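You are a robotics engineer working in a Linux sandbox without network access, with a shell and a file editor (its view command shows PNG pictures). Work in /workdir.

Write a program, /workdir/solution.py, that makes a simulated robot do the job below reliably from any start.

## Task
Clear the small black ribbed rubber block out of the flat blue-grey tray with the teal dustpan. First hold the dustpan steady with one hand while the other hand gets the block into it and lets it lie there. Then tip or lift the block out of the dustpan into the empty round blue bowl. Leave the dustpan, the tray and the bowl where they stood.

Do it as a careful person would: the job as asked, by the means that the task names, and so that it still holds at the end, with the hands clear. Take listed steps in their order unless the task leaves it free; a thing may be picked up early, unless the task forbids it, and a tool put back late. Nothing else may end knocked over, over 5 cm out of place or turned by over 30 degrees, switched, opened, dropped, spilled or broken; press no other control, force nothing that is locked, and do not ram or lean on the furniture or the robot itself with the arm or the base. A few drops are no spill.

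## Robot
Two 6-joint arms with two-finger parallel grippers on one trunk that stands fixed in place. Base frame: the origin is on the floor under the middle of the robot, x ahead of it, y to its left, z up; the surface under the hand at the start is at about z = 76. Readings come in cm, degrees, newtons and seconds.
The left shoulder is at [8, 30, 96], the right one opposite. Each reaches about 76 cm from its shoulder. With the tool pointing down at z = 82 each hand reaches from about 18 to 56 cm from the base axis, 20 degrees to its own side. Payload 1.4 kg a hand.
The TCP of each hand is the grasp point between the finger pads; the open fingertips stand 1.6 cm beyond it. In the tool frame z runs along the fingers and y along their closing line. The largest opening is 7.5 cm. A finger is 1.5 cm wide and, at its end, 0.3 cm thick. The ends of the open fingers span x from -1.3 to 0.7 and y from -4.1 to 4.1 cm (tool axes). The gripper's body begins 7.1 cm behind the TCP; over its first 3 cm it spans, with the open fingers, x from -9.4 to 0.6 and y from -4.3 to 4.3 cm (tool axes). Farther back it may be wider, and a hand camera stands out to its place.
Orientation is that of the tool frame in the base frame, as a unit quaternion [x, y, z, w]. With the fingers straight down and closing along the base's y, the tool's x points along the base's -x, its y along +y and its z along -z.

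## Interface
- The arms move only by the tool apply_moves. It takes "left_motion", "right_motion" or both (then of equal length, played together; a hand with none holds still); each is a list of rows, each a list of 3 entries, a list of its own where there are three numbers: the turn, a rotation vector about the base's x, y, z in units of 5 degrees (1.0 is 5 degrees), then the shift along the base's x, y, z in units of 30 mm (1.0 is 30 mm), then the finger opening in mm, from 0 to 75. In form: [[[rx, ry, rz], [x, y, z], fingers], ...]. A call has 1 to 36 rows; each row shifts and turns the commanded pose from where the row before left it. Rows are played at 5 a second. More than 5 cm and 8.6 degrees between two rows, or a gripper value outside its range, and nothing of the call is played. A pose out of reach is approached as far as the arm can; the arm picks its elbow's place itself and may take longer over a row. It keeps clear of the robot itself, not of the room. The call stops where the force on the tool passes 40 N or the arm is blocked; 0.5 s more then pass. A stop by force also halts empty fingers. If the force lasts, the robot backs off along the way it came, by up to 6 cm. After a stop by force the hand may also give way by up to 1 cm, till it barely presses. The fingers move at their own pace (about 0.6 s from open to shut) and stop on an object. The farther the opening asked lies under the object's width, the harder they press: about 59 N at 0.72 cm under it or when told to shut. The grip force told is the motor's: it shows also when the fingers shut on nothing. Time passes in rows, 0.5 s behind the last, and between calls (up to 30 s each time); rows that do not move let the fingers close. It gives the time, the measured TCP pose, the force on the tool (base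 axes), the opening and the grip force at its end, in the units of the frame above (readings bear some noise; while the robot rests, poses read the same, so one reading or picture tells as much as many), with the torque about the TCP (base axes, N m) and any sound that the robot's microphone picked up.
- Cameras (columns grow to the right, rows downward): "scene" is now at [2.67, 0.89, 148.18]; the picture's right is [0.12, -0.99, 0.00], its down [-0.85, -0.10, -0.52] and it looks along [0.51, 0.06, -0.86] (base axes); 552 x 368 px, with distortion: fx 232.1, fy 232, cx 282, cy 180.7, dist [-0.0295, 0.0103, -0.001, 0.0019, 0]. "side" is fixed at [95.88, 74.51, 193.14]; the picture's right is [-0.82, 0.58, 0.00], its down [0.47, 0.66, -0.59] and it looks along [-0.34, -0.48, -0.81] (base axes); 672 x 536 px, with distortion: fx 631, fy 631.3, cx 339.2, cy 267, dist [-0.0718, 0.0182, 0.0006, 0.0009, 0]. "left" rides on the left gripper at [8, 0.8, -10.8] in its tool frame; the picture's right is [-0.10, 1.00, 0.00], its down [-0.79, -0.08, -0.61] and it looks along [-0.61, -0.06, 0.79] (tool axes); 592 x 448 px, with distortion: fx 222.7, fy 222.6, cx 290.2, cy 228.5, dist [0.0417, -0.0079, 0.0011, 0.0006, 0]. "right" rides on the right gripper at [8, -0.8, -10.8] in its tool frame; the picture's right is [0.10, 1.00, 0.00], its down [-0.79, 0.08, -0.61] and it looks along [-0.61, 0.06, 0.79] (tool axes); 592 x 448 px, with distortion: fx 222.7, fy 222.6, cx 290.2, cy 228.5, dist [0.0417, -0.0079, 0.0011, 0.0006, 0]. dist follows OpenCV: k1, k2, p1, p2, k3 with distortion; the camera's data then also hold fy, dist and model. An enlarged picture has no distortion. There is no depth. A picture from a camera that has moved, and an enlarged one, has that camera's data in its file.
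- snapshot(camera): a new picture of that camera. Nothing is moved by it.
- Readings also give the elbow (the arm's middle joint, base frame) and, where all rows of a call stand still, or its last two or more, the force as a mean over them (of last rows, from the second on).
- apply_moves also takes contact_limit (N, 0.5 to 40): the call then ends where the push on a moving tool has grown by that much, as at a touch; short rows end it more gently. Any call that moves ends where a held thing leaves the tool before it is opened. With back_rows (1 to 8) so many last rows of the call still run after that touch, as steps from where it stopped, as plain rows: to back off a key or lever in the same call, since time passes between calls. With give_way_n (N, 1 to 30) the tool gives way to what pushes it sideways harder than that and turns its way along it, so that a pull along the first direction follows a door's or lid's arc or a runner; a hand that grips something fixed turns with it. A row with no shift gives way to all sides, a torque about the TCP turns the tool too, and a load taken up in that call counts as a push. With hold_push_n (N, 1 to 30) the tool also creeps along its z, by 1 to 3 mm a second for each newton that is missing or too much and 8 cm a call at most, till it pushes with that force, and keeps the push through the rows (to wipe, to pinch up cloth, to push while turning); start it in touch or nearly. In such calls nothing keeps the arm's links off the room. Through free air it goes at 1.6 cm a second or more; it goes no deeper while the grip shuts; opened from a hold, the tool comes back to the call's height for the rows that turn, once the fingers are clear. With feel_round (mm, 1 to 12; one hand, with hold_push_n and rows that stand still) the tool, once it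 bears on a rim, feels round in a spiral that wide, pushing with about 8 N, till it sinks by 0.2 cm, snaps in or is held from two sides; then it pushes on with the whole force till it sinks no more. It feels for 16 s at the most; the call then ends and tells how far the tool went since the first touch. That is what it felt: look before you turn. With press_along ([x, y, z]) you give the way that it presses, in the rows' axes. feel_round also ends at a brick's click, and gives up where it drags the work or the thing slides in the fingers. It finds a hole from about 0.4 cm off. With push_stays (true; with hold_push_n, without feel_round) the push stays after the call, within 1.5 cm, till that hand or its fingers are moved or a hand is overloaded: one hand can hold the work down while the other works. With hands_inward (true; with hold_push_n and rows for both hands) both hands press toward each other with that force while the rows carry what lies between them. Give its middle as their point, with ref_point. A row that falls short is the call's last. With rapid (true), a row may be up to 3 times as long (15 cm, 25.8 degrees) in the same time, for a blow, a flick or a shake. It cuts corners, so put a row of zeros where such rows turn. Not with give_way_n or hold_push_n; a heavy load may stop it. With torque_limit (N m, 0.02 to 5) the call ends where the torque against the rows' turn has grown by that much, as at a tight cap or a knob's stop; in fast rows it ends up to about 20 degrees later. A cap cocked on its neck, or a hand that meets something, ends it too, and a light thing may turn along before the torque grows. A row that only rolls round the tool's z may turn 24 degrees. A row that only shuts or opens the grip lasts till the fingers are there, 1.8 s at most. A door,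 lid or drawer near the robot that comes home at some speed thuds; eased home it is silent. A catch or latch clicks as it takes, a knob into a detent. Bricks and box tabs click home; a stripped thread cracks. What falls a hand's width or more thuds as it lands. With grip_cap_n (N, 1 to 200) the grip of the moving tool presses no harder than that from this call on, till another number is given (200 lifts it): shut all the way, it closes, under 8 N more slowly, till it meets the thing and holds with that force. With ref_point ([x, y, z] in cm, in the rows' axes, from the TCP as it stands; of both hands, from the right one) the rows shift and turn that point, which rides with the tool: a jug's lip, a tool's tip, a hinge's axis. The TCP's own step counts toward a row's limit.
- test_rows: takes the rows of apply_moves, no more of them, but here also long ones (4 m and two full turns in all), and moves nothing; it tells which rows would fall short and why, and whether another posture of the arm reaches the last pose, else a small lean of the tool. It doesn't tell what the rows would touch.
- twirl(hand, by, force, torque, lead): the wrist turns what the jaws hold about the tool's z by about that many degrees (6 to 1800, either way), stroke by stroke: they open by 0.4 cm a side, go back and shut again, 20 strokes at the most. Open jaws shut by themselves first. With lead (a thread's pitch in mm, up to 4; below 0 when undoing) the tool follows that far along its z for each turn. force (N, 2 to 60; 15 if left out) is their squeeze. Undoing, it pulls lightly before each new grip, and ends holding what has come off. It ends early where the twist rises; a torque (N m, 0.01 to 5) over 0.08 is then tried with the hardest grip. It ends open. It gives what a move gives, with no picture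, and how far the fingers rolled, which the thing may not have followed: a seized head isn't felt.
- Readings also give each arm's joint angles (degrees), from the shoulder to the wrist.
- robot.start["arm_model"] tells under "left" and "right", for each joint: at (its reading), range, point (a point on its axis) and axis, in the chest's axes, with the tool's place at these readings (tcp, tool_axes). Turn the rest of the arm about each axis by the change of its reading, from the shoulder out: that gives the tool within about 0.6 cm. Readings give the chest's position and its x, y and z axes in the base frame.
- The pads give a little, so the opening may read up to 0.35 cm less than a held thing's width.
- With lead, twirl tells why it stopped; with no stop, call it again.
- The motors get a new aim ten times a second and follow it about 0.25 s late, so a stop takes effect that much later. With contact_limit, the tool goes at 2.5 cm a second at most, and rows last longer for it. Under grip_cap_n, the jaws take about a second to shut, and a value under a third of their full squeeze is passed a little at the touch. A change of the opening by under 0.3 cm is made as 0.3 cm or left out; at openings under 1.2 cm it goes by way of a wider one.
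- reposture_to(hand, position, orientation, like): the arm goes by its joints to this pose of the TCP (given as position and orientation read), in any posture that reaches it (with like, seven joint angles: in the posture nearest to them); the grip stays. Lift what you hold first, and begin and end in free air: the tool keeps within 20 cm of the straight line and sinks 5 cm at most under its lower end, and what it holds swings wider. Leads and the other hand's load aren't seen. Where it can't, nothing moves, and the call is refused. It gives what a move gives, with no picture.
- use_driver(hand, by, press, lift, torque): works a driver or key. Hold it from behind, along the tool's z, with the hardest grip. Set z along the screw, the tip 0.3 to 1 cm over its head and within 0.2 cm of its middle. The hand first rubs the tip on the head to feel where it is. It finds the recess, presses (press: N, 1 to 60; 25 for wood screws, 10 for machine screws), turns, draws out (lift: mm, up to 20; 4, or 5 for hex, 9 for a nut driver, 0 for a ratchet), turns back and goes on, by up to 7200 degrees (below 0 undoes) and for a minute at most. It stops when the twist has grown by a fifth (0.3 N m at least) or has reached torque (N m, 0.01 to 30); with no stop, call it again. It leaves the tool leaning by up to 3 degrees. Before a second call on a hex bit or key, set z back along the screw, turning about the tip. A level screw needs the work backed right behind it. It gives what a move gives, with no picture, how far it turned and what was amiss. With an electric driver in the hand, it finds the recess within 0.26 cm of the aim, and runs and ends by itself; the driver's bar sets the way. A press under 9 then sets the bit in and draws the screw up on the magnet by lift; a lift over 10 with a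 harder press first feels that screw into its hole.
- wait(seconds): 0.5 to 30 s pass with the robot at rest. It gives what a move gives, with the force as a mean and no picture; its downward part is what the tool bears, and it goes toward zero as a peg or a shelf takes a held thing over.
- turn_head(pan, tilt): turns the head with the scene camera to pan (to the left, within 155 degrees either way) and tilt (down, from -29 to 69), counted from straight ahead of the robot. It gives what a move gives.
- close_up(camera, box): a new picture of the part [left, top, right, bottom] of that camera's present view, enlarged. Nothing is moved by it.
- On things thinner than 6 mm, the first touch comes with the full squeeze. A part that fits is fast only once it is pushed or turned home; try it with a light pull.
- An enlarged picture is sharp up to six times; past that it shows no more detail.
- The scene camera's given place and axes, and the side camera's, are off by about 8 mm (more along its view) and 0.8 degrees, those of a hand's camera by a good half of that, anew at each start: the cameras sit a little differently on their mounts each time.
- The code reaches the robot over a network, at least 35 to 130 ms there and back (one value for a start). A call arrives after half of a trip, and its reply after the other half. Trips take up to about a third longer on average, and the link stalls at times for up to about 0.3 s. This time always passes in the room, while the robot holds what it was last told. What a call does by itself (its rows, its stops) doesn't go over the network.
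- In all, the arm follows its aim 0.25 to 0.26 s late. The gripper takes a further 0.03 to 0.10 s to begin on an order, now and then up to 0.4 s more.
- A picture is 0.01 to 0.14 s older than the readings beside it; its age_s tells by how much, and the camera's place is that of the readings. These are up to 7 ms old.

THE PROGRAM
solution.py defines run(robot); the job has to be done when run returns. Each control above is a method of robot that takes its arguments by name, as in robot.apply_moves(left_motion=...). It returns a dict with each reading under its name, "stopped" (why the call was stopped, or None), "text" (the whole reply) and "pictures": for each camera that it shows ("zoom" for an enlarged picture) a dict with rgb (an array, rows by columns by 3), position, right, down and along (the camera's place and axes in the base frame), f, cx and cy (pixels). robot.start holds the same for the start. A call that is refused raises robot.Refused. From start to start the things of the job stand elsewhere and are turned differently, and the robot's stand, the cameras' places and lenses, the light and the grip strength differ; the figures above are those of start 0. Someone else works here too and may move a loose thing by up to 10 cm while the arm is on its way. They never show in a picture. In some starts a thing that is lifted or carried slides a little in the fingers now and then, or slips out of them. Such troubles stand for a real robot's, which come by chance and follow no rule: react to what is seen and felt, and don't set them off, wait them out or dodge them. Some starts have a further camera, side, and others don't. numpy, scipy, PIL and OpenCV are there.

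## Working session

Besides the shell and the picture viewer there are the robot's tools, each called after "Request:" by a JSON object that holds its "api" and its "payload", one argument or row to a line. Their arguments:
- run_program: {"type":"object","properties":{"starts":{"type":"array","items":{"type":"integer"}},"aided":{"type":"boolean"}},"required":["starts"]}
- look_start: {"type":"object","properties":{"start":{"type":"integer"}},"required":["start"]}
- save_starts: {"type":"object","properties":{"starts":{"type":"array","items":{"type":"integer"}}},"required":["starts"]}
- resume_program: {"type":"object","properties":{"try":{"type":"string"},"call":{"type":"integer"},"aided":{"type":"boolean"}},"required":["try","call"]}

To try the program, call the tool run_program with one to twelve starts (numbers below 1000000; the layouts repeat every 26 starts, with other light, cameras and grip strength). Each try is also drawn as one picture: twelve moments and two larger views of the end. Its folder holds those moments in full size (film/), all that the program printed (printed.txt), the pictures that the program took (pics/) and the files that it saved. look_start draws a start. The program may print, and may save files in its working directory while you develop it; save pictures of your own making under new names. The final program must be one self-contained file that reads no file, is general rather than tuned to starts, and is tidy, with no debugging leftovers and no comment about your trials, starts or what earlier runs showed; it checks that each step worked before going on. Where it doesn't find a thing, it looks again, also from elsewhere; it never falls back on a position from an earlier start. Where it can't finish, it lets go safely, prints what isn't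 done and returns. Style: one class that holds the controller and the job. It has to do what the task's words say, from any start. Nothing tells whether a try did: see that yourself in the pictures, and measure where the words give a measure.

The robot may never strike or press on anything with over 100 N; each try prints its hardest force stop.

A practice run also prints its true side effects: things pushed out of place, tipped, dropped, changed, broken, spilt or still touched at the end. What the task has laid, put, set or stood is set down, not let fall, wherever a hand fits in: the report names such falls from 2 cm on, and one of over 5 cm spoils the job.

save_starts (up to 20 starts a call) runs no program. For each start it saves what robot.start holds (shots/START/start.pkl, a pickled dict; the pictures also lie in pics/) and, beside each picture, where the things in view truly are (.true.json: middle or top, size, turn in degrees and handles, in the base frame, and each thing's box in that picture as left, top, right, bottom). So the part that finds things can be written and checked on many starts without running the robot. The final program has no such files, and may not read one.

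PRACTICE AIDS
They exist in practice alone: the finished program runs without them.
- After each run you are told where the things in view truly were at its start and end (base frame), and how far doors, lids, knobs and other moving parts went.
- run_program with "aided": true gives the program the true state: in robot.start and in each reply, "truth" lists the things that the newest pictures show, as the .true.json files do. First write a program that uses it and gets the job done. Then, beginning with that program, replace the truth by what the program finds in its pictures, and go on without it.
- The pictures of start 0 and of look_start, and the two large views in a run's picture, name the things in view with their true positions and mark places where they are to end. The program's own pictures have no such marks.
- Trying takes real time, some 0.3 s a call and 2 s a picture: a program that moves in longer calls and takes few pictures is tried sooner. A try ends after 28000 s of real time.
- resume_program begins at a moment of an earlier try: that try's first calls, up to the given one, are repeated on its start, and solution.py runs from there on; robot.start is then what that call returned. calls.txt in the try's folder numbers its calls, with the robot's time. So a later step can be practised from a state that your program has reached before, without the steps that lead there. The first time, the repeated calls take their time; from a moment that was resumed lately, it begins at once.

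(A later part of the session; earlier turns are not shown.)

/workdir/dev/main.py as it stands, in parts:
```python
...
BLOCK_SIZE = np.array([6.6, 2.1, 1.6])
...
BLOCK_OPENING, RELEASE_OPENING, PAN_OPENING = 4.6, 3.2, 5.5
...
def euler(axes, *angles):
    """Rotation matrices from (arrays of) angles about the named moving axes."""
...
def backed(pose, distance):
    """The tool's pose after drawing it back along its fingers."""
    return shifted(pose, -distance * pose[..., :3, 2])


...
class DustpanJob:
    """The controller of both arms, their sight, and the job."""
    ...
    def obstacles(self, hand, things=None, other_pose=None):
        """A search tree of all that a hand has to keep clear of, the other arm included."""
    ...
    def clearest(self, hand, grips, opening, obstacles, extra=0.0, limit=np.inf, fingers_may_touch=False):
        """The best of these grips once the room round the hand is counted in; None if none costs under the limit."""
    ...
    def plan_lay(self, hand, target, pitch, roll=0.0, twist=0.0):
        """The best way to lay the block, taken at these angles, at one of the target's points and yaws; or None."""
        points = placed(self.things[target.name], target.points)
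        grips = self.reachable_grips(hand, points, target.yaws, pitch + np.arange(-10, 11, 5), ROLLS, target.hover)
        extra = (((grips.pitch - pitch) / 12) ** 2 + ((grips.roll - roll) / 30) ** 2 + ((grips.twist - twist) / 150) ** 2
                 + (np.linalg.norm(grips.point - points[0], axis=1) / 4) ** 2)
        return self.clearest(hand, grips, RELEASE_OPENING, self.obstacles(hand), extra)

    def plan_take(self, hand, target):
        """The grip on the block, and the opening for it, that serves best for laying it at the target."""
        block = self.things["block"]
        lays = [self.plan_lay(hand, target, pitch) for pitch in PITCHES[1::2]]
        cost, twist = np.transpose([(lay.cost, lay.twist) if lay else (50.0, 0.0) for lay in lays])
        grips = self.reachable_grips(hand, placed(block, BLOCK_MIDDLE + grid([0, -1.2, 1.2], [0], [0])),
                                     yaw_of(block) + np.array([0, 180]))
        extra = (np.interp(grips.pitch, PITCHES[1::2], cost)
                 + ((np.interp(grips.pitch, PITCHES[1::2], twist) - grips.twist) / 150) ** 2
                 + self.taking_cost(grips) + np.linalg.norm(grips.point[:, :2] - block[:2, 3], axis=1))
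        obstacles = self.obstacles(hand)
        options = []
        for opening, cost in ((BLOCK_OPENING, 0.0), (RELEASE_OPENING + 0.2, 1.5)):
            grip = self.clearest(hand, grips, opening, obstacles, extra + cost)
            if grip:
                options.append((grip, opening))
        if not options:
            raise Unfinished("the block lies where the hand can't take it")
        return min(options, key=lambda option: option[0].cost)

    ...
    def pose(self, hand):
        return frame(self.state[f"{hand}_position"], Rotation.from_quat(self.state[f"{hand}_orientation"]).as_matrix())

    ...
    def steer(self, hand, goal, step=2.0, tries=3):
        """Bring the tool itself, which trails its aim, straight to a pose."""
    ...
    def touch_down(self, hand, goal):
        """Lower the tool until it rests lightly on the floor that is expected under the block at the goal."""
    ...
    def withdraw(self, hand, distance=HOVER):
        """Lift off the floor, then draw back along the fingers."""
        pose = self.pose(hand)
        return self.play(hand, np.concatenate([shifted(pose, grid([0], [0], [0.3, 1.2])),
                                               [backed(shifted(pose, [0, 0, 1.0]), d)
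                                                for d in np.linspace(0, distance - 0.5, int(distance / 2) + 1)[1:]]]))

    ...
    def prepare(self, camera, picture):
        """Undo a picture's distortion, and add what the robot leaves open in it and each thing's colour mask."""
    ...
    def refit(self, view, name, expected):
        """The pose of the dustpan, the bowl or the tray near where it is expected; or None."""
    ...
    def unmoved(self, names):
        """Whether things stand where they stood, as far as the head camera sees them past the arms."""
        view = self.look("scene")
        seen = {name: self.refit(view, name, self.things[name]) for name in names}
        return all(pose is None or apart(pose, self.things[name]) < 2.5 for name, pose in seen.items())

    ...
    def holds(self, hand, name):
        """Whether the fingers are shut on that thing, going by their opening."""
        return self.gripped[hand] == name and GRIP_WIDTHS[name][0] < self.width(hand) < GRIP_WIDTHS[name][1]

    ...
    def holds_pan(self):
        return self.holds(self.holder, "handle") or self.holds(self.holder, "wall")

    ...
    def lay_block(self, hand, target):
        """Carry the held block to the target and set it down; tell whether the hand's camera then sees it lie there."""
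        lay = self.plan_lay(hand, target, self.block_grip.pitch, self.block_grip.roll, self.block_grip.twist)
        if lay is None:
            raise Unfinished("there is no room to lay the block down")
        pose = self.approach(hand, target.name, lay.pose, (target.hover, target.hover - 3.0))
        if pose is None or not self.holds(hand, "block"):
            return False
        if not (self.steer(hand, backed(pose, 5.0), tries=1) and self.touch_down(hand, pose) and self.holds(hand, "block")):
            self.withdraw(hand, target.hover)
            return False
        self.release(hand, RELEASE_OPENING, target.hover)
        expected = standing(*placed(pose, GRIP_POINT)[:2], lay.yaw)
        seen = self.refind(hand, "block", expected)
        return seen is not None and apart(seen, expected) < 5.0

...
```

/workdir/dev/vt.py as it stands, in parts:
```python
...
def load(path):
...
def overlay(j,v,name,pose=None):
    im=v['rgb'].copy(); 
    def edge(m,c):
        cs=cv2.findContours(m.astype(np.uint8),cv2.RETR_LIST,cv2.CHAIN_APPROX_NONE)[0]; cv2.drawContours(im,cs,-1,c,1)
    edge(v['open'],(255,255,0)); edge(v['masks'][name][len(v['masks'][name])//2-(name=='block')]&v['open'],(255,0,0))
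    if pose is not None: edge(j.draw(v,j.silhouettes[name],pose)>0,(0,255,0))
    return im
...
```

View /workdir/runs/015_start17/film/10_106s.png

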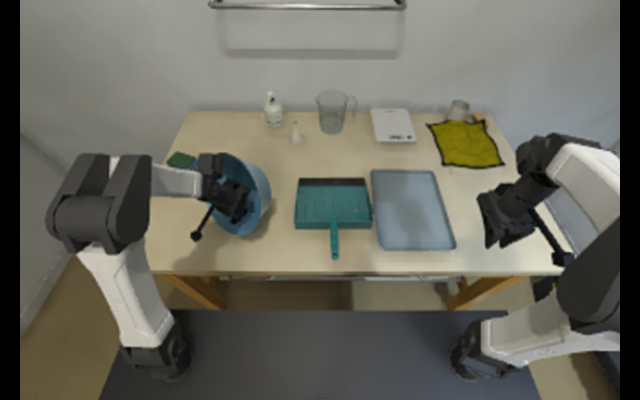

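```bash
cd /workdir; python - <<'E'
import pickle
d=pickle.load(open('runs/015_start17/shot_091.pkl','rb')); print(d['args'])
E
cat > solution.py <<'E'
import pickle
def run(robot):
    st={k:v for k,v in robot.start.items() if k not in ('pictures','text')}
    a=robot.close_up(camera='scene',box=BOX)
    b=robot.snapshot(camera='left')
    pickle.dump(dict(state=st,scene=a['pictures']['zoom'],left=b['pictures']['left']),open('r.pkl','wb'))
E
python - <<'E'
import pickle
d=pickle.load(open('/workdir/runs/015_start17/shot_091.pkl','rb'))
s=open('/workdir/solution.py').read().replace('BOX',str(d['args']['box'])); open('/workdir/solution.py','w').write(s)
E
cat solution.py; cat dev/build.sh
```

```text
{'camera': 'scene', 'box': [115, 122, 448, 231]}
import pickle
def run(robot):
    st={k:v for k,v in robot.start.items() if k not in ('pictures','text')}
    a=robot.close_up(camera='scene',box=[115, 122, 448, 231])
    b=robot.snapshot(camera='left')
    pickle.dump(dict(state=st,scene=a['pictures']['zoom'],left=b['pictures']['left']),open('r.pkl','wb'))
#!/bin/sh
cd /workdir; (cat dev/main.py; echo; echo 'TRACE="plan_pan plan_take refind touch_down grip_pan slide_pan lay_block survey unmoved"'; cat dev/dbg.py) > solution.py
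```

Request:
{"api": "resume_program", "payload": {
  "try": "015_start17",
  "call": 77,
  "aided": true
}}

```text
start 17: the program ran to its end; ended at 103 s after 2 calls; force stops 0; side effects: wash bowl tipped; wash bowl was pushed out of place; grip is still touched; picture: runs/016_start17/film.png
truly, at the start (base frame, cm): dustpan middle [47.2, -3.0, 79.2], turned 0.0 degrees; rubber grip middle [44.0, -25.0, 77.2], turned -90.0 degrees; dustpan top [51.0, -3.0, 76.5], turned 0.0 degrees; blue wash bowl middle [50.6, 25.0, 80.6], turned 177.0 degrees; grey tray middle [50.0, -29.0, 77.1], turned -90.0 degrees; left bench drawer middle [49.8, 23.0, 63.3], slid to 0.0 (shut 0.0, open 31.0); right bench drawer middle [49.8, -39.0, 63.3], slid to 0.0 (shut 0.0, open 31.0); sponge middle [70.0, 53.0, 77.6]
truly, at the end (base frame, cm): dustpan middle [47.4, -3.5, 79.2], turned 1.0 degrees; rubber grip middle [44.2, 28.2, 81.6], turned -31.0 degrees; dustpan top [51.2, -3.4, 76.5], turned 1.0 degrees; blue wash bowl middle [53.3, 23.0, 84.5], turned -176.0 degrees; left bench drawer middle [49.8, 23.0, 63.3], slid to 0.0 (shut 0.0, open 31.0); grey tray middle [50.8, -28.9, 77.1], turned -90.0 degrees; sponge middle [70.0, 53.0, 77.6]; right bench drawer middle [49.8, -39.0, 63.3], slid to 0.0 (shut 0.0, open 31.0)
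truly, parts that move: left bench drawer slides from 0 (shut) to 310 (open) mm: 0 at the start, 0 to 0 on the way, 0 at the end; right bench drawer slides from 0 (shut) to 310 (open) mm: 0 at the start, 0 to 0 on the way, 0 at the end; kitchen scale tare button slides from 0 (shut) to 2 (open) mm: -0 at the start, -0 to -0 on the way, -0 at the end
```

```bash
cd /workdir; cat > /tmp/t1.py <<'E'
import sys; sys.path.insert(0,'/workdir/dev')
from vt import *
j,v,d=load('runs/015_start17/shot_076.pkl')
r=pickle.load(open('runs/016_start17/r.pkl','rb')); j.state.update(r['state'])
ims=[]
_fit=DustpanJob.fit
def fit2(self,*a):
    r=_fit(self,*a); print('fit',r[0][:3,3].round(1),round(r[1],2)); fit2.last=r[0]; return r
DustpanJob.fit=fit2
print(j.things['bowl'][:3,3])
for c in ('scene','left'):
    v=j.prepare(c,r[c]); p=j.refit(v,'bowl',j.things['bowl'])
    im=overlay(j,v,'bowl',fit2.last); print(im.shape); ims.append(cv2.resize(im,(900,int(900*im.shape[0]/im.shape[1]))))
cv2.imwrite('/tmp/o.png',np.vstack(ims)[...,::-1])
E
python /tmp/t1.py
```

```text
[48.98855912 25.72677164 76.        ]
fit [52.9 26.8 76. ] 0.72
(372, 552, 3)
fit [51.1 23.1 77.5] 0.74
(448, 592, 3)
```

View /tmp/o.png

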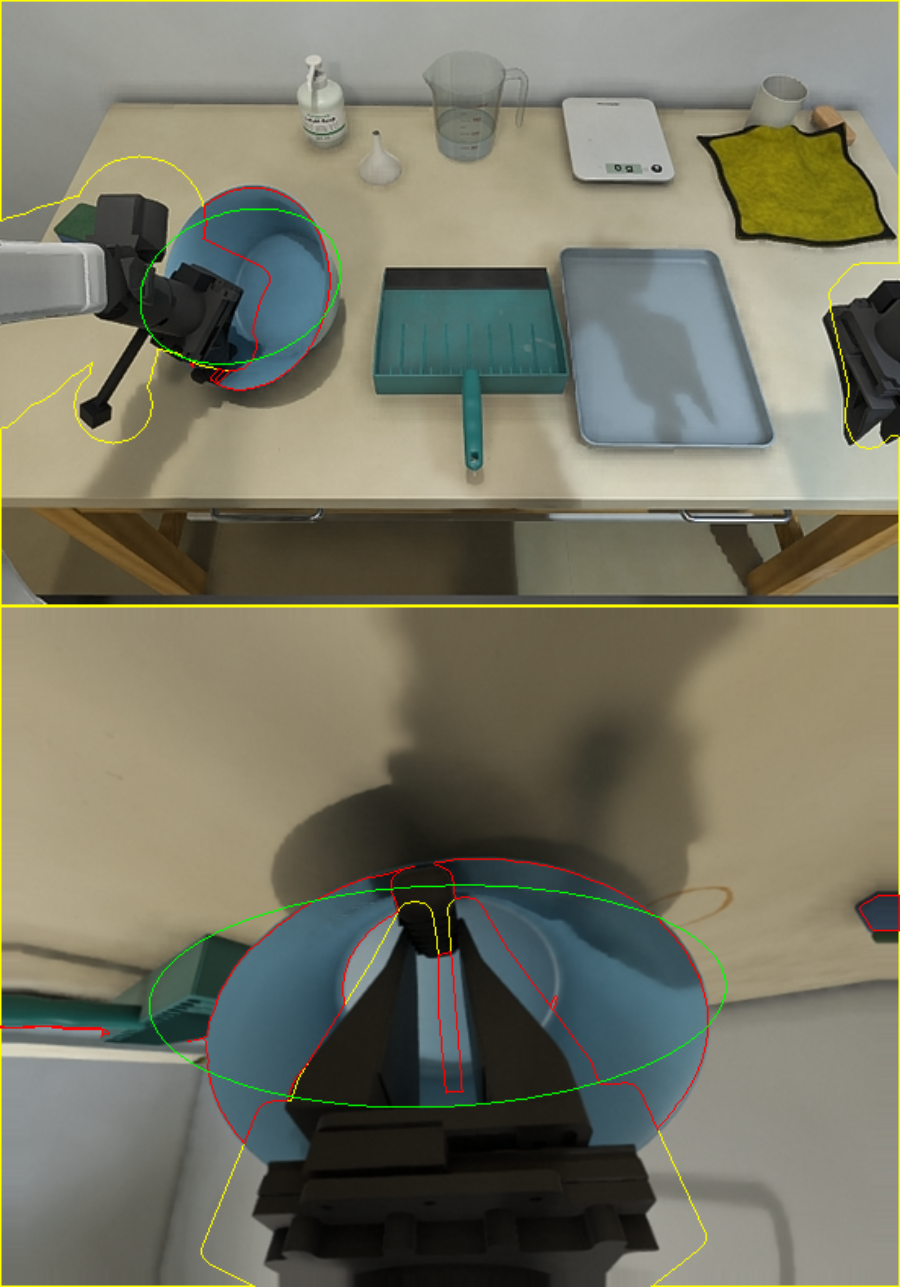

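```bash
cd /workdir; cp dev/main.py dev/main_v3.py; python - <<'E'
s=open('dev/main.py').read()
old=s[s.index("        extra = (((grips.pitch - pitch) / 12) ** 2"):s.index("    def plan_take(")]
new='''        obstacles = self.obstacles(hand)
        half = euler("Z", grips.yaw)[..., 0] * BLOCK_SIZE[0] / 2
        ends = [grips.point + end - back * grips.pose[:, :3, 2] for end in (half, -half) for back in (5.0, 9.0)]
        room = obstacles.query(ends, distance_upper_bound=3.2)[0].min(axis=0)
        extra = (((grips.pitch - pitch) / 12) ** 2 + ((grips.roll - roll) / 30) ** 2 + ((grips.twist - twist) / 150) ** 2
                 + (np.linalg.norm(grips.point - points[0], axis=1) / 4) ** 2 + np.maximum(3.2 - room, 0) ** 2)
        return self.clearest(hand, grips, RELEASE_OPENING, obstacles, extra)

'''
s=s.replace(old,new)
old=s[s.index("        if not (self.steer(hand, backed(pose, 5.0), tries=1) and self.touch_down"):s.index("            self.withdraw(hand, target.hover)\n            return False")]
new='''
        def in_order():
            return self.holds(hand, "block") and (self.holds_pan() or self.unmoved([target.name]))

        if not (self.steer(hand, backed(pose, 5.0), tries=1) and in_order() and self.touch_down(hand, pose) and in_order()):
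'''
s=s.replace(old,new)
open('dev/main.py','w').write(s)
E
cat dev/t.py; time python dev/t.py 2>&1 | tail -30
```

```text
import sys,pickle,json,time; sys.path.insert(0,'dev')
from main import *
class R: pass
def mk(s):
    r=R(); r.start=pickle.load(open(f'shots/{s}/start.pkl','rb')); j=DustpanJob(r)
    for t in json.load(open(f'shots/{s}/pics/000_scene.true.json'))['things']:
        n={'dustpan':'pan','rubber grip':'block','blue wash bowl':'bowl','grey tray':'tray'}.get(t['name'])
        if n and 'centre' in t: j.things[n]=standing(*t['centre'][:2],t['yaw']+(90 if n=='tray' else 0))
    j.holder,j.picker='left','right'
    for h in SIDE: put(j,h,j.parking(h))
    return j
def put(j,h,P): j.aim[h]=P; j.state[h+'_position']=P[:3,3]; j.state[h+'_orientation']=Rotation.from_matrix(P[:3,:3]).as_quat()
G=lambda x: None if x is None else f'(c{x.cost:.1f} {np.round(x.point[:2]).astype(int).tolist()} y{x.yaw:.0f} p{x.pitch:.0f} r{x.roll:.0f} t{x.twist:.0f})'
def whole(j):
    t0=time.time(); pan=j.things['pan']; hold,pull,spot,yaw=j.plan_pan(); t1=time.time()-t0
    j.things['pan']=shifted(pan,pull); put(j,'left',shifted(hold.pose,pull)); out=[]
    T1=Target("pan", spot + np.array([[0, 0, 0], [-1.5, 0, 0], [0, 1.5, 0], [0, -1.5, 0]]), yaw + np.array([0, -10, 10, 180, 170, 190]), HOVER)
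    T2=Target("bowl", np.vstack([[0, 0, 0], ring(1.7, 0, 6), ring(3.2, 0, 10)]) + BLOCK_MIDDLE + [0, 0, 0.2], np.arange(0, 360, 15), BOWL_HOVER)
    for h,target in (('right',T1),('left',T2)):
        g,o=j.plan_take(h,target); put(j,h,backed(g.pose,8)); lay=j.plan_lay(h,target,g.pitch,g.roll,g.twist); put(j,h,j.parking(h)); put(j,"left",j.parking("left")); out+=[G(g),o,G(lay)]
        j.things['block']=standing(*lay.point[:2],lay.yaw)
    print(G(hold),pull.round(1)[:2],spot[:2],yaw,*out,f'{t1:.1f}/{time.time()-t0:.1f}s')
if __name__=='__main__':
  for s in (0,1,2,3,6,8,10,11,12,13,14,17,18,21,22,23,24,25): print(s,end=' '); whole(mk(s))
0 (c3.1 [40, -3] y0 p-10 r4 t44) [-6.8  2. ] [ 6. -5.] 120 (c2.4 [49, -25] y-90 p0 r0 t-91) 4.6 (c1.8 [51, -8] y300 p5 r4 t-80) (c7.9 [51, -8] y-60 p-25 r12 t-22) 4.6 (c4.8 [60, 26] y330 p-20 r4 t-25) 11.6/17.1s
1 (c2.3 [35, -3] y0 p-15 r4 t49) [0. 0.] [ 4.5 -5. ] 100 (c3.4 [44, -25] y-90 p0 r0 t-91) 4.6 (c2.6 [52, -10] y280 p5 r0 t-98) (c9.8 [52, -10] y-80 p-35 r4 t-39) 4.6 (c6.5 [53, 28] y330 p-30 r4 t-28) 12.2/17.2s
2 (c4.9 [40, -8] y0 p-10 r-4 t46) [-6.8  6. ] [ 6. -5.] 100 (c1.8 [49, -30] y-90 p0 r0 t-85) 4.6 (c1.0 [51, -8] y280 p0 r0 t-101) (c6.7 [51, -7] y-80 p-20 r16 t-41) 4.6 (c2.1 [53, 24] y330 p-10 r4 t-21) 15.2/18.9s
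3 (c3.8 [48, -8] y0 p-30 r-8 t42) [-10.2   6. ] [ 3.  -2.5] 20 (c1.7 [54, -30] y-90 p-10 r0 t-89) 4.6 (c1.2 [50, -6] y20 p-10 r12 t-6) (c4.3 [50, -6] y20 p-15 r-16 t58) 4.6 (c1.6 [55, 23] y0 p-10 r-4 t8) 7.7/10.3s
6 (c4.5 [48, -8] y0 p-25 r-12 t42) [-11.5   6. ] [ 3.  -2.5] 20 (c1.5 [54, -30] y-90 p-10 r0 t-89) 4.6 (c1.0 [49, -6] y20 p-10 r12 t-7) (c3.1 [49, -6] y20 p-10 r-16 t58) 4.6 (c1.0 [51, 26] y30 p-5 r0 t33) 7.5/9.6s
8 (c1.6 [50, -3] y0 p-30 r0 t36) [-11.4   4. ] [ 3.  -2.5] 20 (c4.2 [59, -25] y90 p-20 r-8 t87) 4.6 (c3.1 [54, -3] y30 p-20 r16 t0) (c7.2 [54, -3] y30 p-15 r-16 t64) 4.6 (c2.0 [58, 27] y75 p-5 r-8 t75) 4.1/7.8s
10 (c3.0 [45, -3] y0 p-15 r0 t40) [-10.6   4. ] [ 4.5 -5. ] 80 (c4.0 [54, -25] y90 p-20 r0 t86) 4.6 (c3.0 [51, -6] y90 p-25 r4 t63) (c4.9 [51, -6] y270 p-20 r12 t-52) 4.6 (c2.1 [54, 26] y300 p-10 r4 t-53) 6.4/8.7s
11 (c2.6 [45, -4] y8 p-15 r-4 t48) [-10.2   4. ] [ 3. -5.] 100 (c3.2 [49, -30] y-90 p0 r0 t-85) 4.6 (c2.5 [51, -4] y290 p0 r4 t-95) (c5.6 [51, -4] y-70 p-20 r8 t-32) 4.6 (c1.9 [54, 29] y330 p-10 r4 t-27) 5.9/8.5s
12 (c5.6 [45, -8] y0 p-10 r-24 t42) [-12.2   6. ] [ 3.  -2.5] 20 (c1.1 [54, -30] y90 p-10 r0 t89) 4.6 (c0.7 [48, -6] y30 p-10 r4 t1) (c2.8 [48, -6] y30 p-10 r-12 t69) 4.6 (c0.9 [51, 27] y30 p-5 r0 t32) 5.3/6.9s
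13 (c2.3 [35, 2] y0 p-15 r4 t44) [0. 0.] [ 4.5 -5. ] 100 (c4.1 [44, -20] y-90 p0 r0 t-99) 4.6 (c3.2 [52, -4] y280 p5 r4 t-103) (c4.9 [52, -4] y-80 p-20 r12 t-43) 4.6 (c2.0 [51, 37] y0 p-10 r4 t-7) 5.2/8.9s
14 (c4.8 [40, -8] y0 p-10 r-4 t46) [-6.8  6. ] [ 6. -5.] 100 (c1.8 [49, -30] y-90 p0 r0 t-85) 4.6 (c1.0 [51, -8] y280 p0 r0 t-101) (c7.2 [51, -8] y-80 p-30 r8 t-40) 4.6 (c4.9 [59, 28] y0 p-20 r4 t2) 13.7/17.7s
17 (c2.3 [35, -3] y0 p-15 r4 t49) [0. 0.] [ 4.5 -5. ] 100 (c3.4 [44, -25] y-90 p0 r0 t-91) 4.6 (c2.6 [52, -10] y280 p5 r0 t-98) (c9.7 [52, -10] y-80 p-35 r4 t-39) 4.6 (c6.3 [49, 25] y345 p-30 r0 t-8) 9.1/13.3s
18 (c4.9 [40, -8] y0 p-10 r-4 t46) [-6.8  6. ] [ 6. -5.] 100 (c1.8 [49, -30] y-90 p0 r0 t-85) 4.6 (c1.0 [51, -8] y280 p0 r0 t-101) (c7.3 [51, -8] y-80 p-30 r8 t-40) 4.6 (c5.4 [58, 25] y0 p-25 r4 t5) 12.6/15.7s
21 (c2.3 [45, -8] y0 p-20 r-8 t44) [-8.7  6. ] [ 4.5 -2.5] 20 (c2.2 [54, -30] y-90 p-10 r0 t-89) 4.6 (c1.7 [53, -6] y10 p-15 r16 t-16) (c5.9 [53, -6] y10 p-20 r-16 t48) 4.6 (c2.1 [52, 26] y30 p-10 r-4 t33) 7.7/10.7s
22 (c3.7 [45, -8] y0 p-15 r-12 t43) [-10.2   4. ] [3. 0.] 20 (c2.5 [54, -30] y-90 p-10 r0 t-89) 4.6 (c2.0 [50, -6] y20 p-10 r20 t-6) (c5.6 [50, -6] y20 p-10 r-16 t57) 4.6 (c2.5 [56, 18] y60 p0 r-12 t68) 5.6/9.2s
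23 (c3.2 [40, -3] y0 p-10 r4 t44) [-6.8  2. ] [ 6. -5.] 120 (c2.4 [49, -25] y-90 p0 r0 t-91) 4.6 (c1.8 [51, -8] y300 p5 r4 t-80) (c6.7 [51, -8] y-60 p-30 r4 t-20) 4.6 (c4.8 [60, 29] y15 p-20 r0 t16) 13.2/18.3s
24 (c10.9 [58, 8] y8 p-40 r0 t29) [-13.8   4. ] [6.  2.5] 140 (c1.0 [54, -30] y-90 p0 r0 t-85) 4.6 (c0.5 [49, -2] y320 p0 r8 t-68) (c2.4 [49, -2] y-40 p-20 r0 t-3) 4.6 (c1.9 [54, 30] y15 p-10 r-4 t13) 1.3/4.5s
25 (c3.8 [48, -8] y0 p-30 r-8 t42) [-10.2   6. ] [3.  2.5] 100 (c2.7 [54, -30] y-90 p20 r0 t-78) 4.6 (c1.4 [50, 0] y280 p20 r0 t-105) (c5.3 [50, 0] y-80 p-20 r0 t-46) 4.6 (c4.3 [61, 22] y30 p-20 r-12 t38) 5.7/10.6s
real	3m35.883s
user	3m12.522s
sys	0m1.086s
```

```bash
cd /workdir; cat >> dev/dbg.py <<'E'
E
sh dev/build.sh; python -c "import ast;ast.parse(open('solution.py').read())"
```

```text
(no output)
```

Request:
{"api": "run_program", "payload": {
  "starts": [17,1,18,23,2,22,15,16,19,20],
  "aided": true
}}

```text
start 17: the program ran to its end; ended at 304 s after 209 calls; force stops 0; side effects: none; picture: runs/017_start17/film.png
truly, at the start (base frame, cm): dustpan middle [47.2, -3.0, 79.2], turned 0.0 degrees; rubber grip middle [44.0, -25.0, 77.2], turned -90.0 degrees; dustpan top [51.0, -3.0, 76.5], turned 0.0 degrees; blue wash bowl middle [50.6, 25.0, 80.6], turned 177.0 degrees; grey tray middle [50.0, -29.0, 77.1], turned -90.0 degrees; left bench drawer middle [49.8, 23.0, 63.3], slid to 0.0 (shut 0.0, open 31.0); right bench drawer middle [49.8, -39.0, 63.3], slid to 0.0 (shut 0.0, open 31.0); sponge middle [70.0, 53.0, 77.6]
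truly, at the end (base frame, cm): dustpan middle [54.5, -1.8, 79.2], turned -5.0 degrees; rubber grip middle [52.2, 23.8, 77.2], turned -168.0 degrees; dustpan top [58.2, -2.2, 76.5], turned -5.0 degrees; blue wash bowl middle [50.6, 25.0, 80.6], turned 177.0 degrees; grey tray middle [51.1, -29.0, 77.1], turned -90.0 degrees; right bench drawer middle [49.8, -39.0, 63.3], slid to 0.0 (shut 0.0, open 31.0); left bench drawer middle [49.8, 23.0, 63.3], slid to 0.0 (shut 0.0, open 31.0)
truly, parts that move: left bench drawer slides from 0 (shut) to 310 (open) mm: 0 at the start, 0 to 0 on the way, 0 at the end; right bench drawer slides from 0 (shut) to 310 (open) mm: 0 at the start, 0 to 0 on the way, 0 at the end; kitchen scale tare button slides from 0 (shut) to 2 (open) mm: -0 at the start, -0 to -0 on the way, -0 at the end

start 1: the program ran to its end; ended at 140 s after 107 calls; force stops 0; side effects: none; picture: runs/017_start1/film.png
truly, at the start (base frame, cm): dustpan middle [47.2, -3.0, 79.2], turned 0.0 degrees; rubber grip middle [44.0, -25.0, 77.2], turned -90.0 degrees; dustpan top [51.0, -3.0, 76.5], turned 0.0 degrees; blue wash bowl middle [54.3, 26.8, 80.6], turned 71.0 degrees; grey tray middle [50.0, -29.0, 77.1], turned -90.0 degrees; left bench drawer middle [49.8, 23.0, 63.3], slid to 0.0 (shut 0.0, open 31.0); right bench drawer middle [49.8, -39.0, 63.3], slid to 0.0 (shut 0.0, open 31.0); sponge middle [70.0, 53.0, 77.6]
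truly, at the end (base frame, cm): dustpan middle [47.4, -2.0, 79.2], turned 1.0 degrees; rubber grip middle [57.6, 28.2, 77.2], turned 15.0 degrees; dustpan top [51.2, -1.9, 76.5], turned 1.0 degrees; blue wash bowl middle [54.7, 26.8, 80.6], turned 70.0 degrees; grey tray middle [50.1, -28.7, 77.1], turned -90.0 degrees; right bench drawer middle [49.8, -39.0, 63.3], slid to 0.0 (shut 0.0, open 31.0); left bench drawer middle [49.8, 23.0, 63.3], slid to 0.0 (shut 0.0, open 31.0)
truly, parts that move: left bench drawer slides from 0 (shut) to 310 (open) mm: 0 at the start, 0 to 0 on the way, 0 at the end; right bench drawer slides from 0 (shut) to 310 (open) mm: 0 at the start, 0 to 0 on the way, 0 at the end; kitchen scale tare button slides from 0 (shut) to 2 (open) mm: -0 at the start, -0 to -0 on the way, -0 at the end

start 18: the program ran to its end; ended at 147 s after 107 calls; force stops 0; side effects: none; picture: runs/017_start18/film.png
truly, at the start (base frame, cm): dustpan middle [52.2, -8.0, 79.2], turned 0.0 degrees; rubber grip middle [49.0, -30.0, 77.2], turned -90.0 degrees; dustpan top [56.0, -8.0, 76.5], turned 0.0 degrees; blue wash bowl middle [60.5, 22.7, 80.6], turned 25.0 degrees; grey tray middle [55.0, -34.0, 77.1], turned -90.0 degrees; left bench drawer middle [54.8, 18.0, 63.3], slid to 0.0 (shut 0.0, open 31.0); right bench drawer middle [54.8, -44.0, 63.3], slid to 0.0 (shut 0.0, open 31.0); sponge middle [75.0, 48.0, 77.6]
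truly, at the end (base frame, cm): dustpan middle [52.2, -8.4, 79.2], turned 0.0 degrees; rubber grip middle [57.8, 21.8, 77.2], turned 25.0 degrees; dustpan top [56.0, -8.4, 76.5], turned 0.0 degrees; blue wash bowl middle [60.9, 22.6, 80.6], turned 24.0 degrees; grey tray middle [55.0, -34.0, 77.1], turned -90.0 degrees; right bench drawer middle [54.8, -44.0, 63.3], slid to 0.0 (shut 0.0, open 31.0)
truly, parts that move: left bench drawer slides from 0 (shut) to 310 (open) mm: 0 at the start, 0 to 0 on the way, 0 at the end; right bench drawer slides from 0 (shut) to 310 (open) mm: 0 at the start, 0 to 0 on the way, 0 at the end; kitchen scale tare button slides from 0 (shut) to 2 (open) mm: -0 at the start, -0 to -0 on the way, -0 at the end

start 23: the program ran to its end; ended at 136 s after 106 calls; force stops 0; side effects: none; picture: runs/017_start23/film.png
truly, at the start (base frame, cm): dustpan middle [52.2, -3.0, 79.2], turned 0.0 degrees; rubber grip middle [49.0, -25.0, 77.2], turned -90.0 degrees; dustpan top [56.0, -3.0, 76.5], turned 0.0 degrees; blue wash bowl middle [62.7, 28.3, 80.6], turned -155.0 degrees; grey tray middle [55.0, -29.0, 77.1], turned -90.0 degrees; left bench drawer middle [54.8, 23.0, 63.3], slid to 0.0 (shut 0.0, open 31.0); right bench drawer middle [54.8, -39.0, 63.3], slid to 0.0 (shut 0.0, open 31.0); sponge middle [75.0, 53.0, 77.6]
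truly, at the end (base frame, cm): dustpan middle [52.5, -3.0, 79.2], turned 1.0 degrees; rubber grip middle [60.0, 27.0, 77.2], turned -151.0 degrees; dustpan top [56.3, -2.9, 76.5], turned 1.0 degrees; blue wash bowl middle [62.8, 28.3, 80.6], turned -155.0 degrees; grey tray middle [54.8, -29.0, 77.1], turned -90.0 degrees; right bench drawer middle [54.8, -39.0, 63.3], slid to 0.0 (shut 0.0, open 31.0)
truly, parts that move: left bench drawer slides from 0 (shut) to 310 (open) mm: 0 at the start, 0 to 0 on the way, 0 at the end; right bench drawer slides from 0 (shut) to 310 (open) mm: 0 at the start, 0 to 0 on the way, 0 at the end; kitchen scale tare button slides from 0 (shut) to 2 (open) mm: -0 at the start, -0 to -0 on the way, -0 at the end

start 2: the program ran to its end; ended at 148 s after 105 calls; force stops 0; side effects: none; picture: runs/017_start2/film.png
truly, at the start (base frame, cm): dustpan middle [52.2, -8.0, 79.2], turned 0.0 degrees; rubber grip middle [49.0, -30.0, 77.2], turned -90.0 degrees; dustpan top [56.0, -8.0, 76.5], turned 0.0 degrees; blue wash bowl middle [51.1, 23.7, 80.6], turned -50.0 degrees; grey tray middle [55.0, -34.0, 77.1], turned -90.0 degrees; left bench drawer middle [54.8, 18.0, 63.3], slid to 0.0 (shut 0.0, open 31.0); right bench drawer middle [54.8, -44.0, 63.3], slid to 0.0 (shut 0.0, open 31.0); sponge middle [75.0, 48.0, 77.6]
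truly, at the end (base frame, cm): dustpan middle [52.3, -8.0, 79.2], turned 1.0 degrees; rubber grip middle [53.1, 23.8, 77.2], turned -16.0 degrees; dustpan top [56.1, -7.9, 76.5], turned 1.0 degrees; blue wash bowl middle [51.1, 23.7, 80.6], turned -50.0 degrees; grey tray middle [54.4, -34.0, 77.1], turned -90.0 degrees; right bench drawer middle [54.8, -44.0, 63.3], slid to 0.0 (shut 0.0, open 31.0)
truly, parts that move: left bench drawer slides from 0 (shut) to 310 (open) mm: 0 at the start, 0 to 0 on the way, 0 at the end; right bench drawer slides from 0 (shut) to 310 (open) mm: 0 at the start, 0 to 0 on the way, 0 at the end; kitchen scale tare button slides from 0 (shut) to 2 (open) mm: -0 at the start, -0 to -0 on the way, -0 at the end

start 22: the program ran to its end; ended at 144 s after 107 calls; force stops 0; side effects: none; picture: runs/017_start22/film.png
truly, at the start (base frame, cm): dustpan middle [57.2, -8.0, 79.2], turned 0.0 degrees; rubber grip middle [54.0, -30.0, 77.2], turned -90.0 degrees; dustpan top [61.0, -8.0, 76.5], turned 0.0 degrees; blue wash bowl middle [58.6, 20.6, 80.6], turned -96.0 degrees; grey tray middle [60.0, -34.0, 77.1], turned -90.0 degrees; left bench drawer middle [59.8, 18.0, 63.3], slid to 0.0 (shut 0.0, open 31.0); right bench drawer middle [59.8, -44.0, 63.3], slid to 0.0 (shut 0.0, open 31.0)
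truly, at the end (base frame, cm): dustpan middle [57.1, -8.0, 79.2], turned 0.0 degrees; rubber grip middle [56.5, 22.5, 77.2], turned 3.0 degrees; dustpan top [60.9, -8.0, 76.5], turned 0.0 degrees; blue wash bowl middle [59.0, 20.5, 80.6], turned -96.0 degrees; grey tray middle [59.9, -34.0, 77.1], turned -90.0 degrees
truly, parts that move: left bench drawer slides from 0 (shut) to 310 (open) mm: 0 at the start, 0 to 0 on the way, 0 at the end; right bench drawer slides from 0 (shut) to 310 (open) mm: 0 at the start, 0 to 0 on the way, 0 at the end; kitchen scale tare button slides from 0 (shut) to 2 (open) mm: -0 at the start, -0 to -0 on the way, -0 at the end

start 15: the program ran to its end; ended at 325 s after 228 calls; force stops 0; side effects: none; picture: runs/017_start15/film.png
truly, at the start (base frame, cm): dustpan middle [52.2, -3.0, 79.2], turned 0.0 degrees; rubber grip middle [49.0, -25.0, 77.2], turned -90.0 degrees; dustpan top [56.0, -3.0, 76.5], turned 0.0 degrees; blue wash bowl middle [55.3, 25.2, 80.6], turned -99.0 degrees; grey tray middle [55.0, -29.0, 77.1], turned -90.0 degrees; right bench drawer middle [54.8, -39.0, 63.3], slid to 0.0 (shut 0.0, open 31.0); left bench drawer middle [54.8, 23.0, 63.3], slid to 0.0 (shut 0.0, open 31.0); sponge middle [75.0, 53.0, 77.6]
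truly, at the end (base frame, cm): dustpan middle [52.3, -3.1, 79.2], turned 0.0 degrees; rubber grip middle [56.5, 24.6, 77.2], turned -106.0 degrees; dustpan top [56.1, -3.1, 76.5], turned 0.0 degrees; blue wash bowl middle [55.3, 25.2, 80.6], turned -99.0 degrees; grey tray middle [54.8, -29.0, 77.1], turned -90.0 degrees; right bench drawer middle [54.8, -39.0, 63.3], slid to 0.0 (shut 0.0, open 31.0)
truly, parts that move: right bench drawer slides from 0 (shut) to 310 (open) mm: 0 at the start, 0 to 0 on the way, 0 at the end; left bench drawer slides from 0 (shut) to 310 (open) mm: 0 at the start, 0 to 0 on the way, 0 at the end; kitchen scale tare button slides from 0 (shut) to 2 (open) mm: -0 at the start, -0 to -0 on the way, -0 at the end

start 16: the program ran to its end; ended at 360 s after 249 calls; force stops 0; side effects: none; picture: runs/017_start16/film.png
truly, at the start (base frame, cm): dustpan middle [52.2, -8.0, 79.2], turned 0.0 degrees; rubber grip middle [49.0, -30.0, 77.2], turned -90.0 degrees; dustpan top [56.0, -8.0, 76.5], turned 0.0 degrees; blue wash bowl middle [52.3, 24.1, 80.6], turned -2.0 degrees; grey tray middle [55.0, -34.0, 77.1], turned -90.0 degrees; left bench drawer middle [54.8, 18.0, 63.3], slid to 0.0 (shut 0.0, open 31.0); right bench drawer middle [54.8, -44.0, 63.3], slid to 0.0 (shut 0.0, open 31.0); sponge middle [75.0, 48.0, 77.6]
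truly, at the end (base frame, cm): dustpan middle [52.1, -9.5, 79.2], turned -2.0 degrees; rubber grip middle [55.3, 22.9, 77.2], turned 2.0 degrees; dustpan top [55.8, -9.6, 76.5], turned -2.0 degrees; blue wash bowl middle [52.3, 24.1, 80.6], turned -2.0 degrees; grey tray middle [55.5, -34.0, 77.1], turned -90.0 degrees; right bench drawer middle [54.8, -44.0, 63.3], slid to 0.0 (shut 0.0, open 31.0)
truly, parts that move: left bench drawer slides from 0 (shut) to 310 (open) mm: 0 at the start, 0 to 0 on the way, 0 at the end; right bench drawer slides from 0 (shut) to 310 (open) mm: 0 at the start, 0 to 0 on the way, 0 at the end; kitchen scale tare button slides from 0 (shut) to 2 (open) mm: -0 at the start, -0 to -0 on the way, -0 at the end

start 19: the program ran to its end; ended at 146 s after 108 calls; force stops 0; side effects: none; picture: runs/017_start19/film.png
truly, at the start (base frame, cm): dustpan middle [52.2, -3.0, 79.2], turned 0.0 degrees; rubber grip middle [49.0, -25.0, 77.2], turned -90.0 degrees; dustpan top [56.0, -3.0, 76.5], turned 0.0 degrees; blue wash bowl middle [50.3, 32.2, 80.6], turned -169.0 degrees; grey tray middle [55.0, -29.0, 77.1], turned -90.0 degrees; left bench drawer middle [54.8, 23.0, 63.3], slid to 0.0 (shut 0.0, open 31.0); right bench drawer middle [54.8, -39.0, 63.3], slid to 0.0 (shut 0.0, open 31.0); sponge middle [75.0, 53.0, 77.6]
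truly, at the end (base frame, cm): dustpan middle [52.8, -2.4, 79.2], turned 0.0 degrees; rubber grip middle [49.8, 32.5, 77.2], turned 32.0 degrees; dustpan top [56.6, -2.3, 76.5], turned 0.0 degrees; blue wash bowl middle [50.3, 32.2, 80.6], turned -169.0 degrees; grey tray middle [56.0, -29.1, 77.1], turned -90.0 degrees; right bench drawer middle [54.8, -39.0, 63.3], slid to 0.0 (shut 0.0, open 31.0)
truly, parts that move: left bench drawer slides from 0 (shut) to 310 (open) mm: 0 at the start, 0 to 0 on the way, 0 at the end; right bench drawer slides from 0 (shut) to 310 (open) mm: 0 at the start, 0 to 0 on the way, 0 at the end; kitchen scale tare button slides from 0 (shut) to 2 (open) mm: -0 at the start, -0 to -0 on the way, -0 at the end

start 20: the program ran to its end; ended at 128 s after 96 calls; force stops 0; side effects: none; picture: runs/017_start20/film.png
truly, at the start (base frame, cm): dustpan middle [52.2, -3.0, 79.2], turned 0.0 degrees; rubber grip middle [49.0, -25.0, 77.2], turned -90.0 degrees; dustpan top [56.0, -3.0, 76.5], turned 0.0 degrees; blue wash bowl middle [51.2, 30.6, 80.6], turned -180.0 degrees; grey tray middle [55.0, -29.0, 77.1], turned -90.0 degrees; left bench drawer middle [54.8, 23.0, 63.3], slid to 0.0 (shut 0.0, open 31.0); right bench drawer middle [54.8, -39.0, 63.3], slid to 0.0 (shut 0.0, open 31.0); sponge middle [75.0, 53.0, 77.6]
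truly, at the end (base frame, cm): dustpan middle [48.6, 1.6, 79.2], turned 0.0 degrees; rubber grip middle [51.2, 30.4, 77.2], turned -151.0 degrees; dustpan top [52.4, 1.6, 76.5], turned 0.0 degrees; blue wash bowl middle [51.2, 30.6, 80.6], turned -180.0 degrees; grey tray middle [54.7, -29.0, 77.1], turned -90.0 degrees; right bench drawer middle [54.8, -39.0, 63.3], slid to 0.0 (shut 0.0, open 31.0)
truly, parts that move: left bench drawer slides from 0 (shut) to 310 (open) mm: 0 at the start, 0 to 0 on the way, 0 at the end; right bench drawer slides from 0 (shut) to 310 (open) mm: 0 at the start, 0 to 0 on the way, 0 at the end; kitchen scale tare button slides from 0 (shut) to 2 (open) mm: -0 at the start, -0 to -0 on the way, -0 at the end
```

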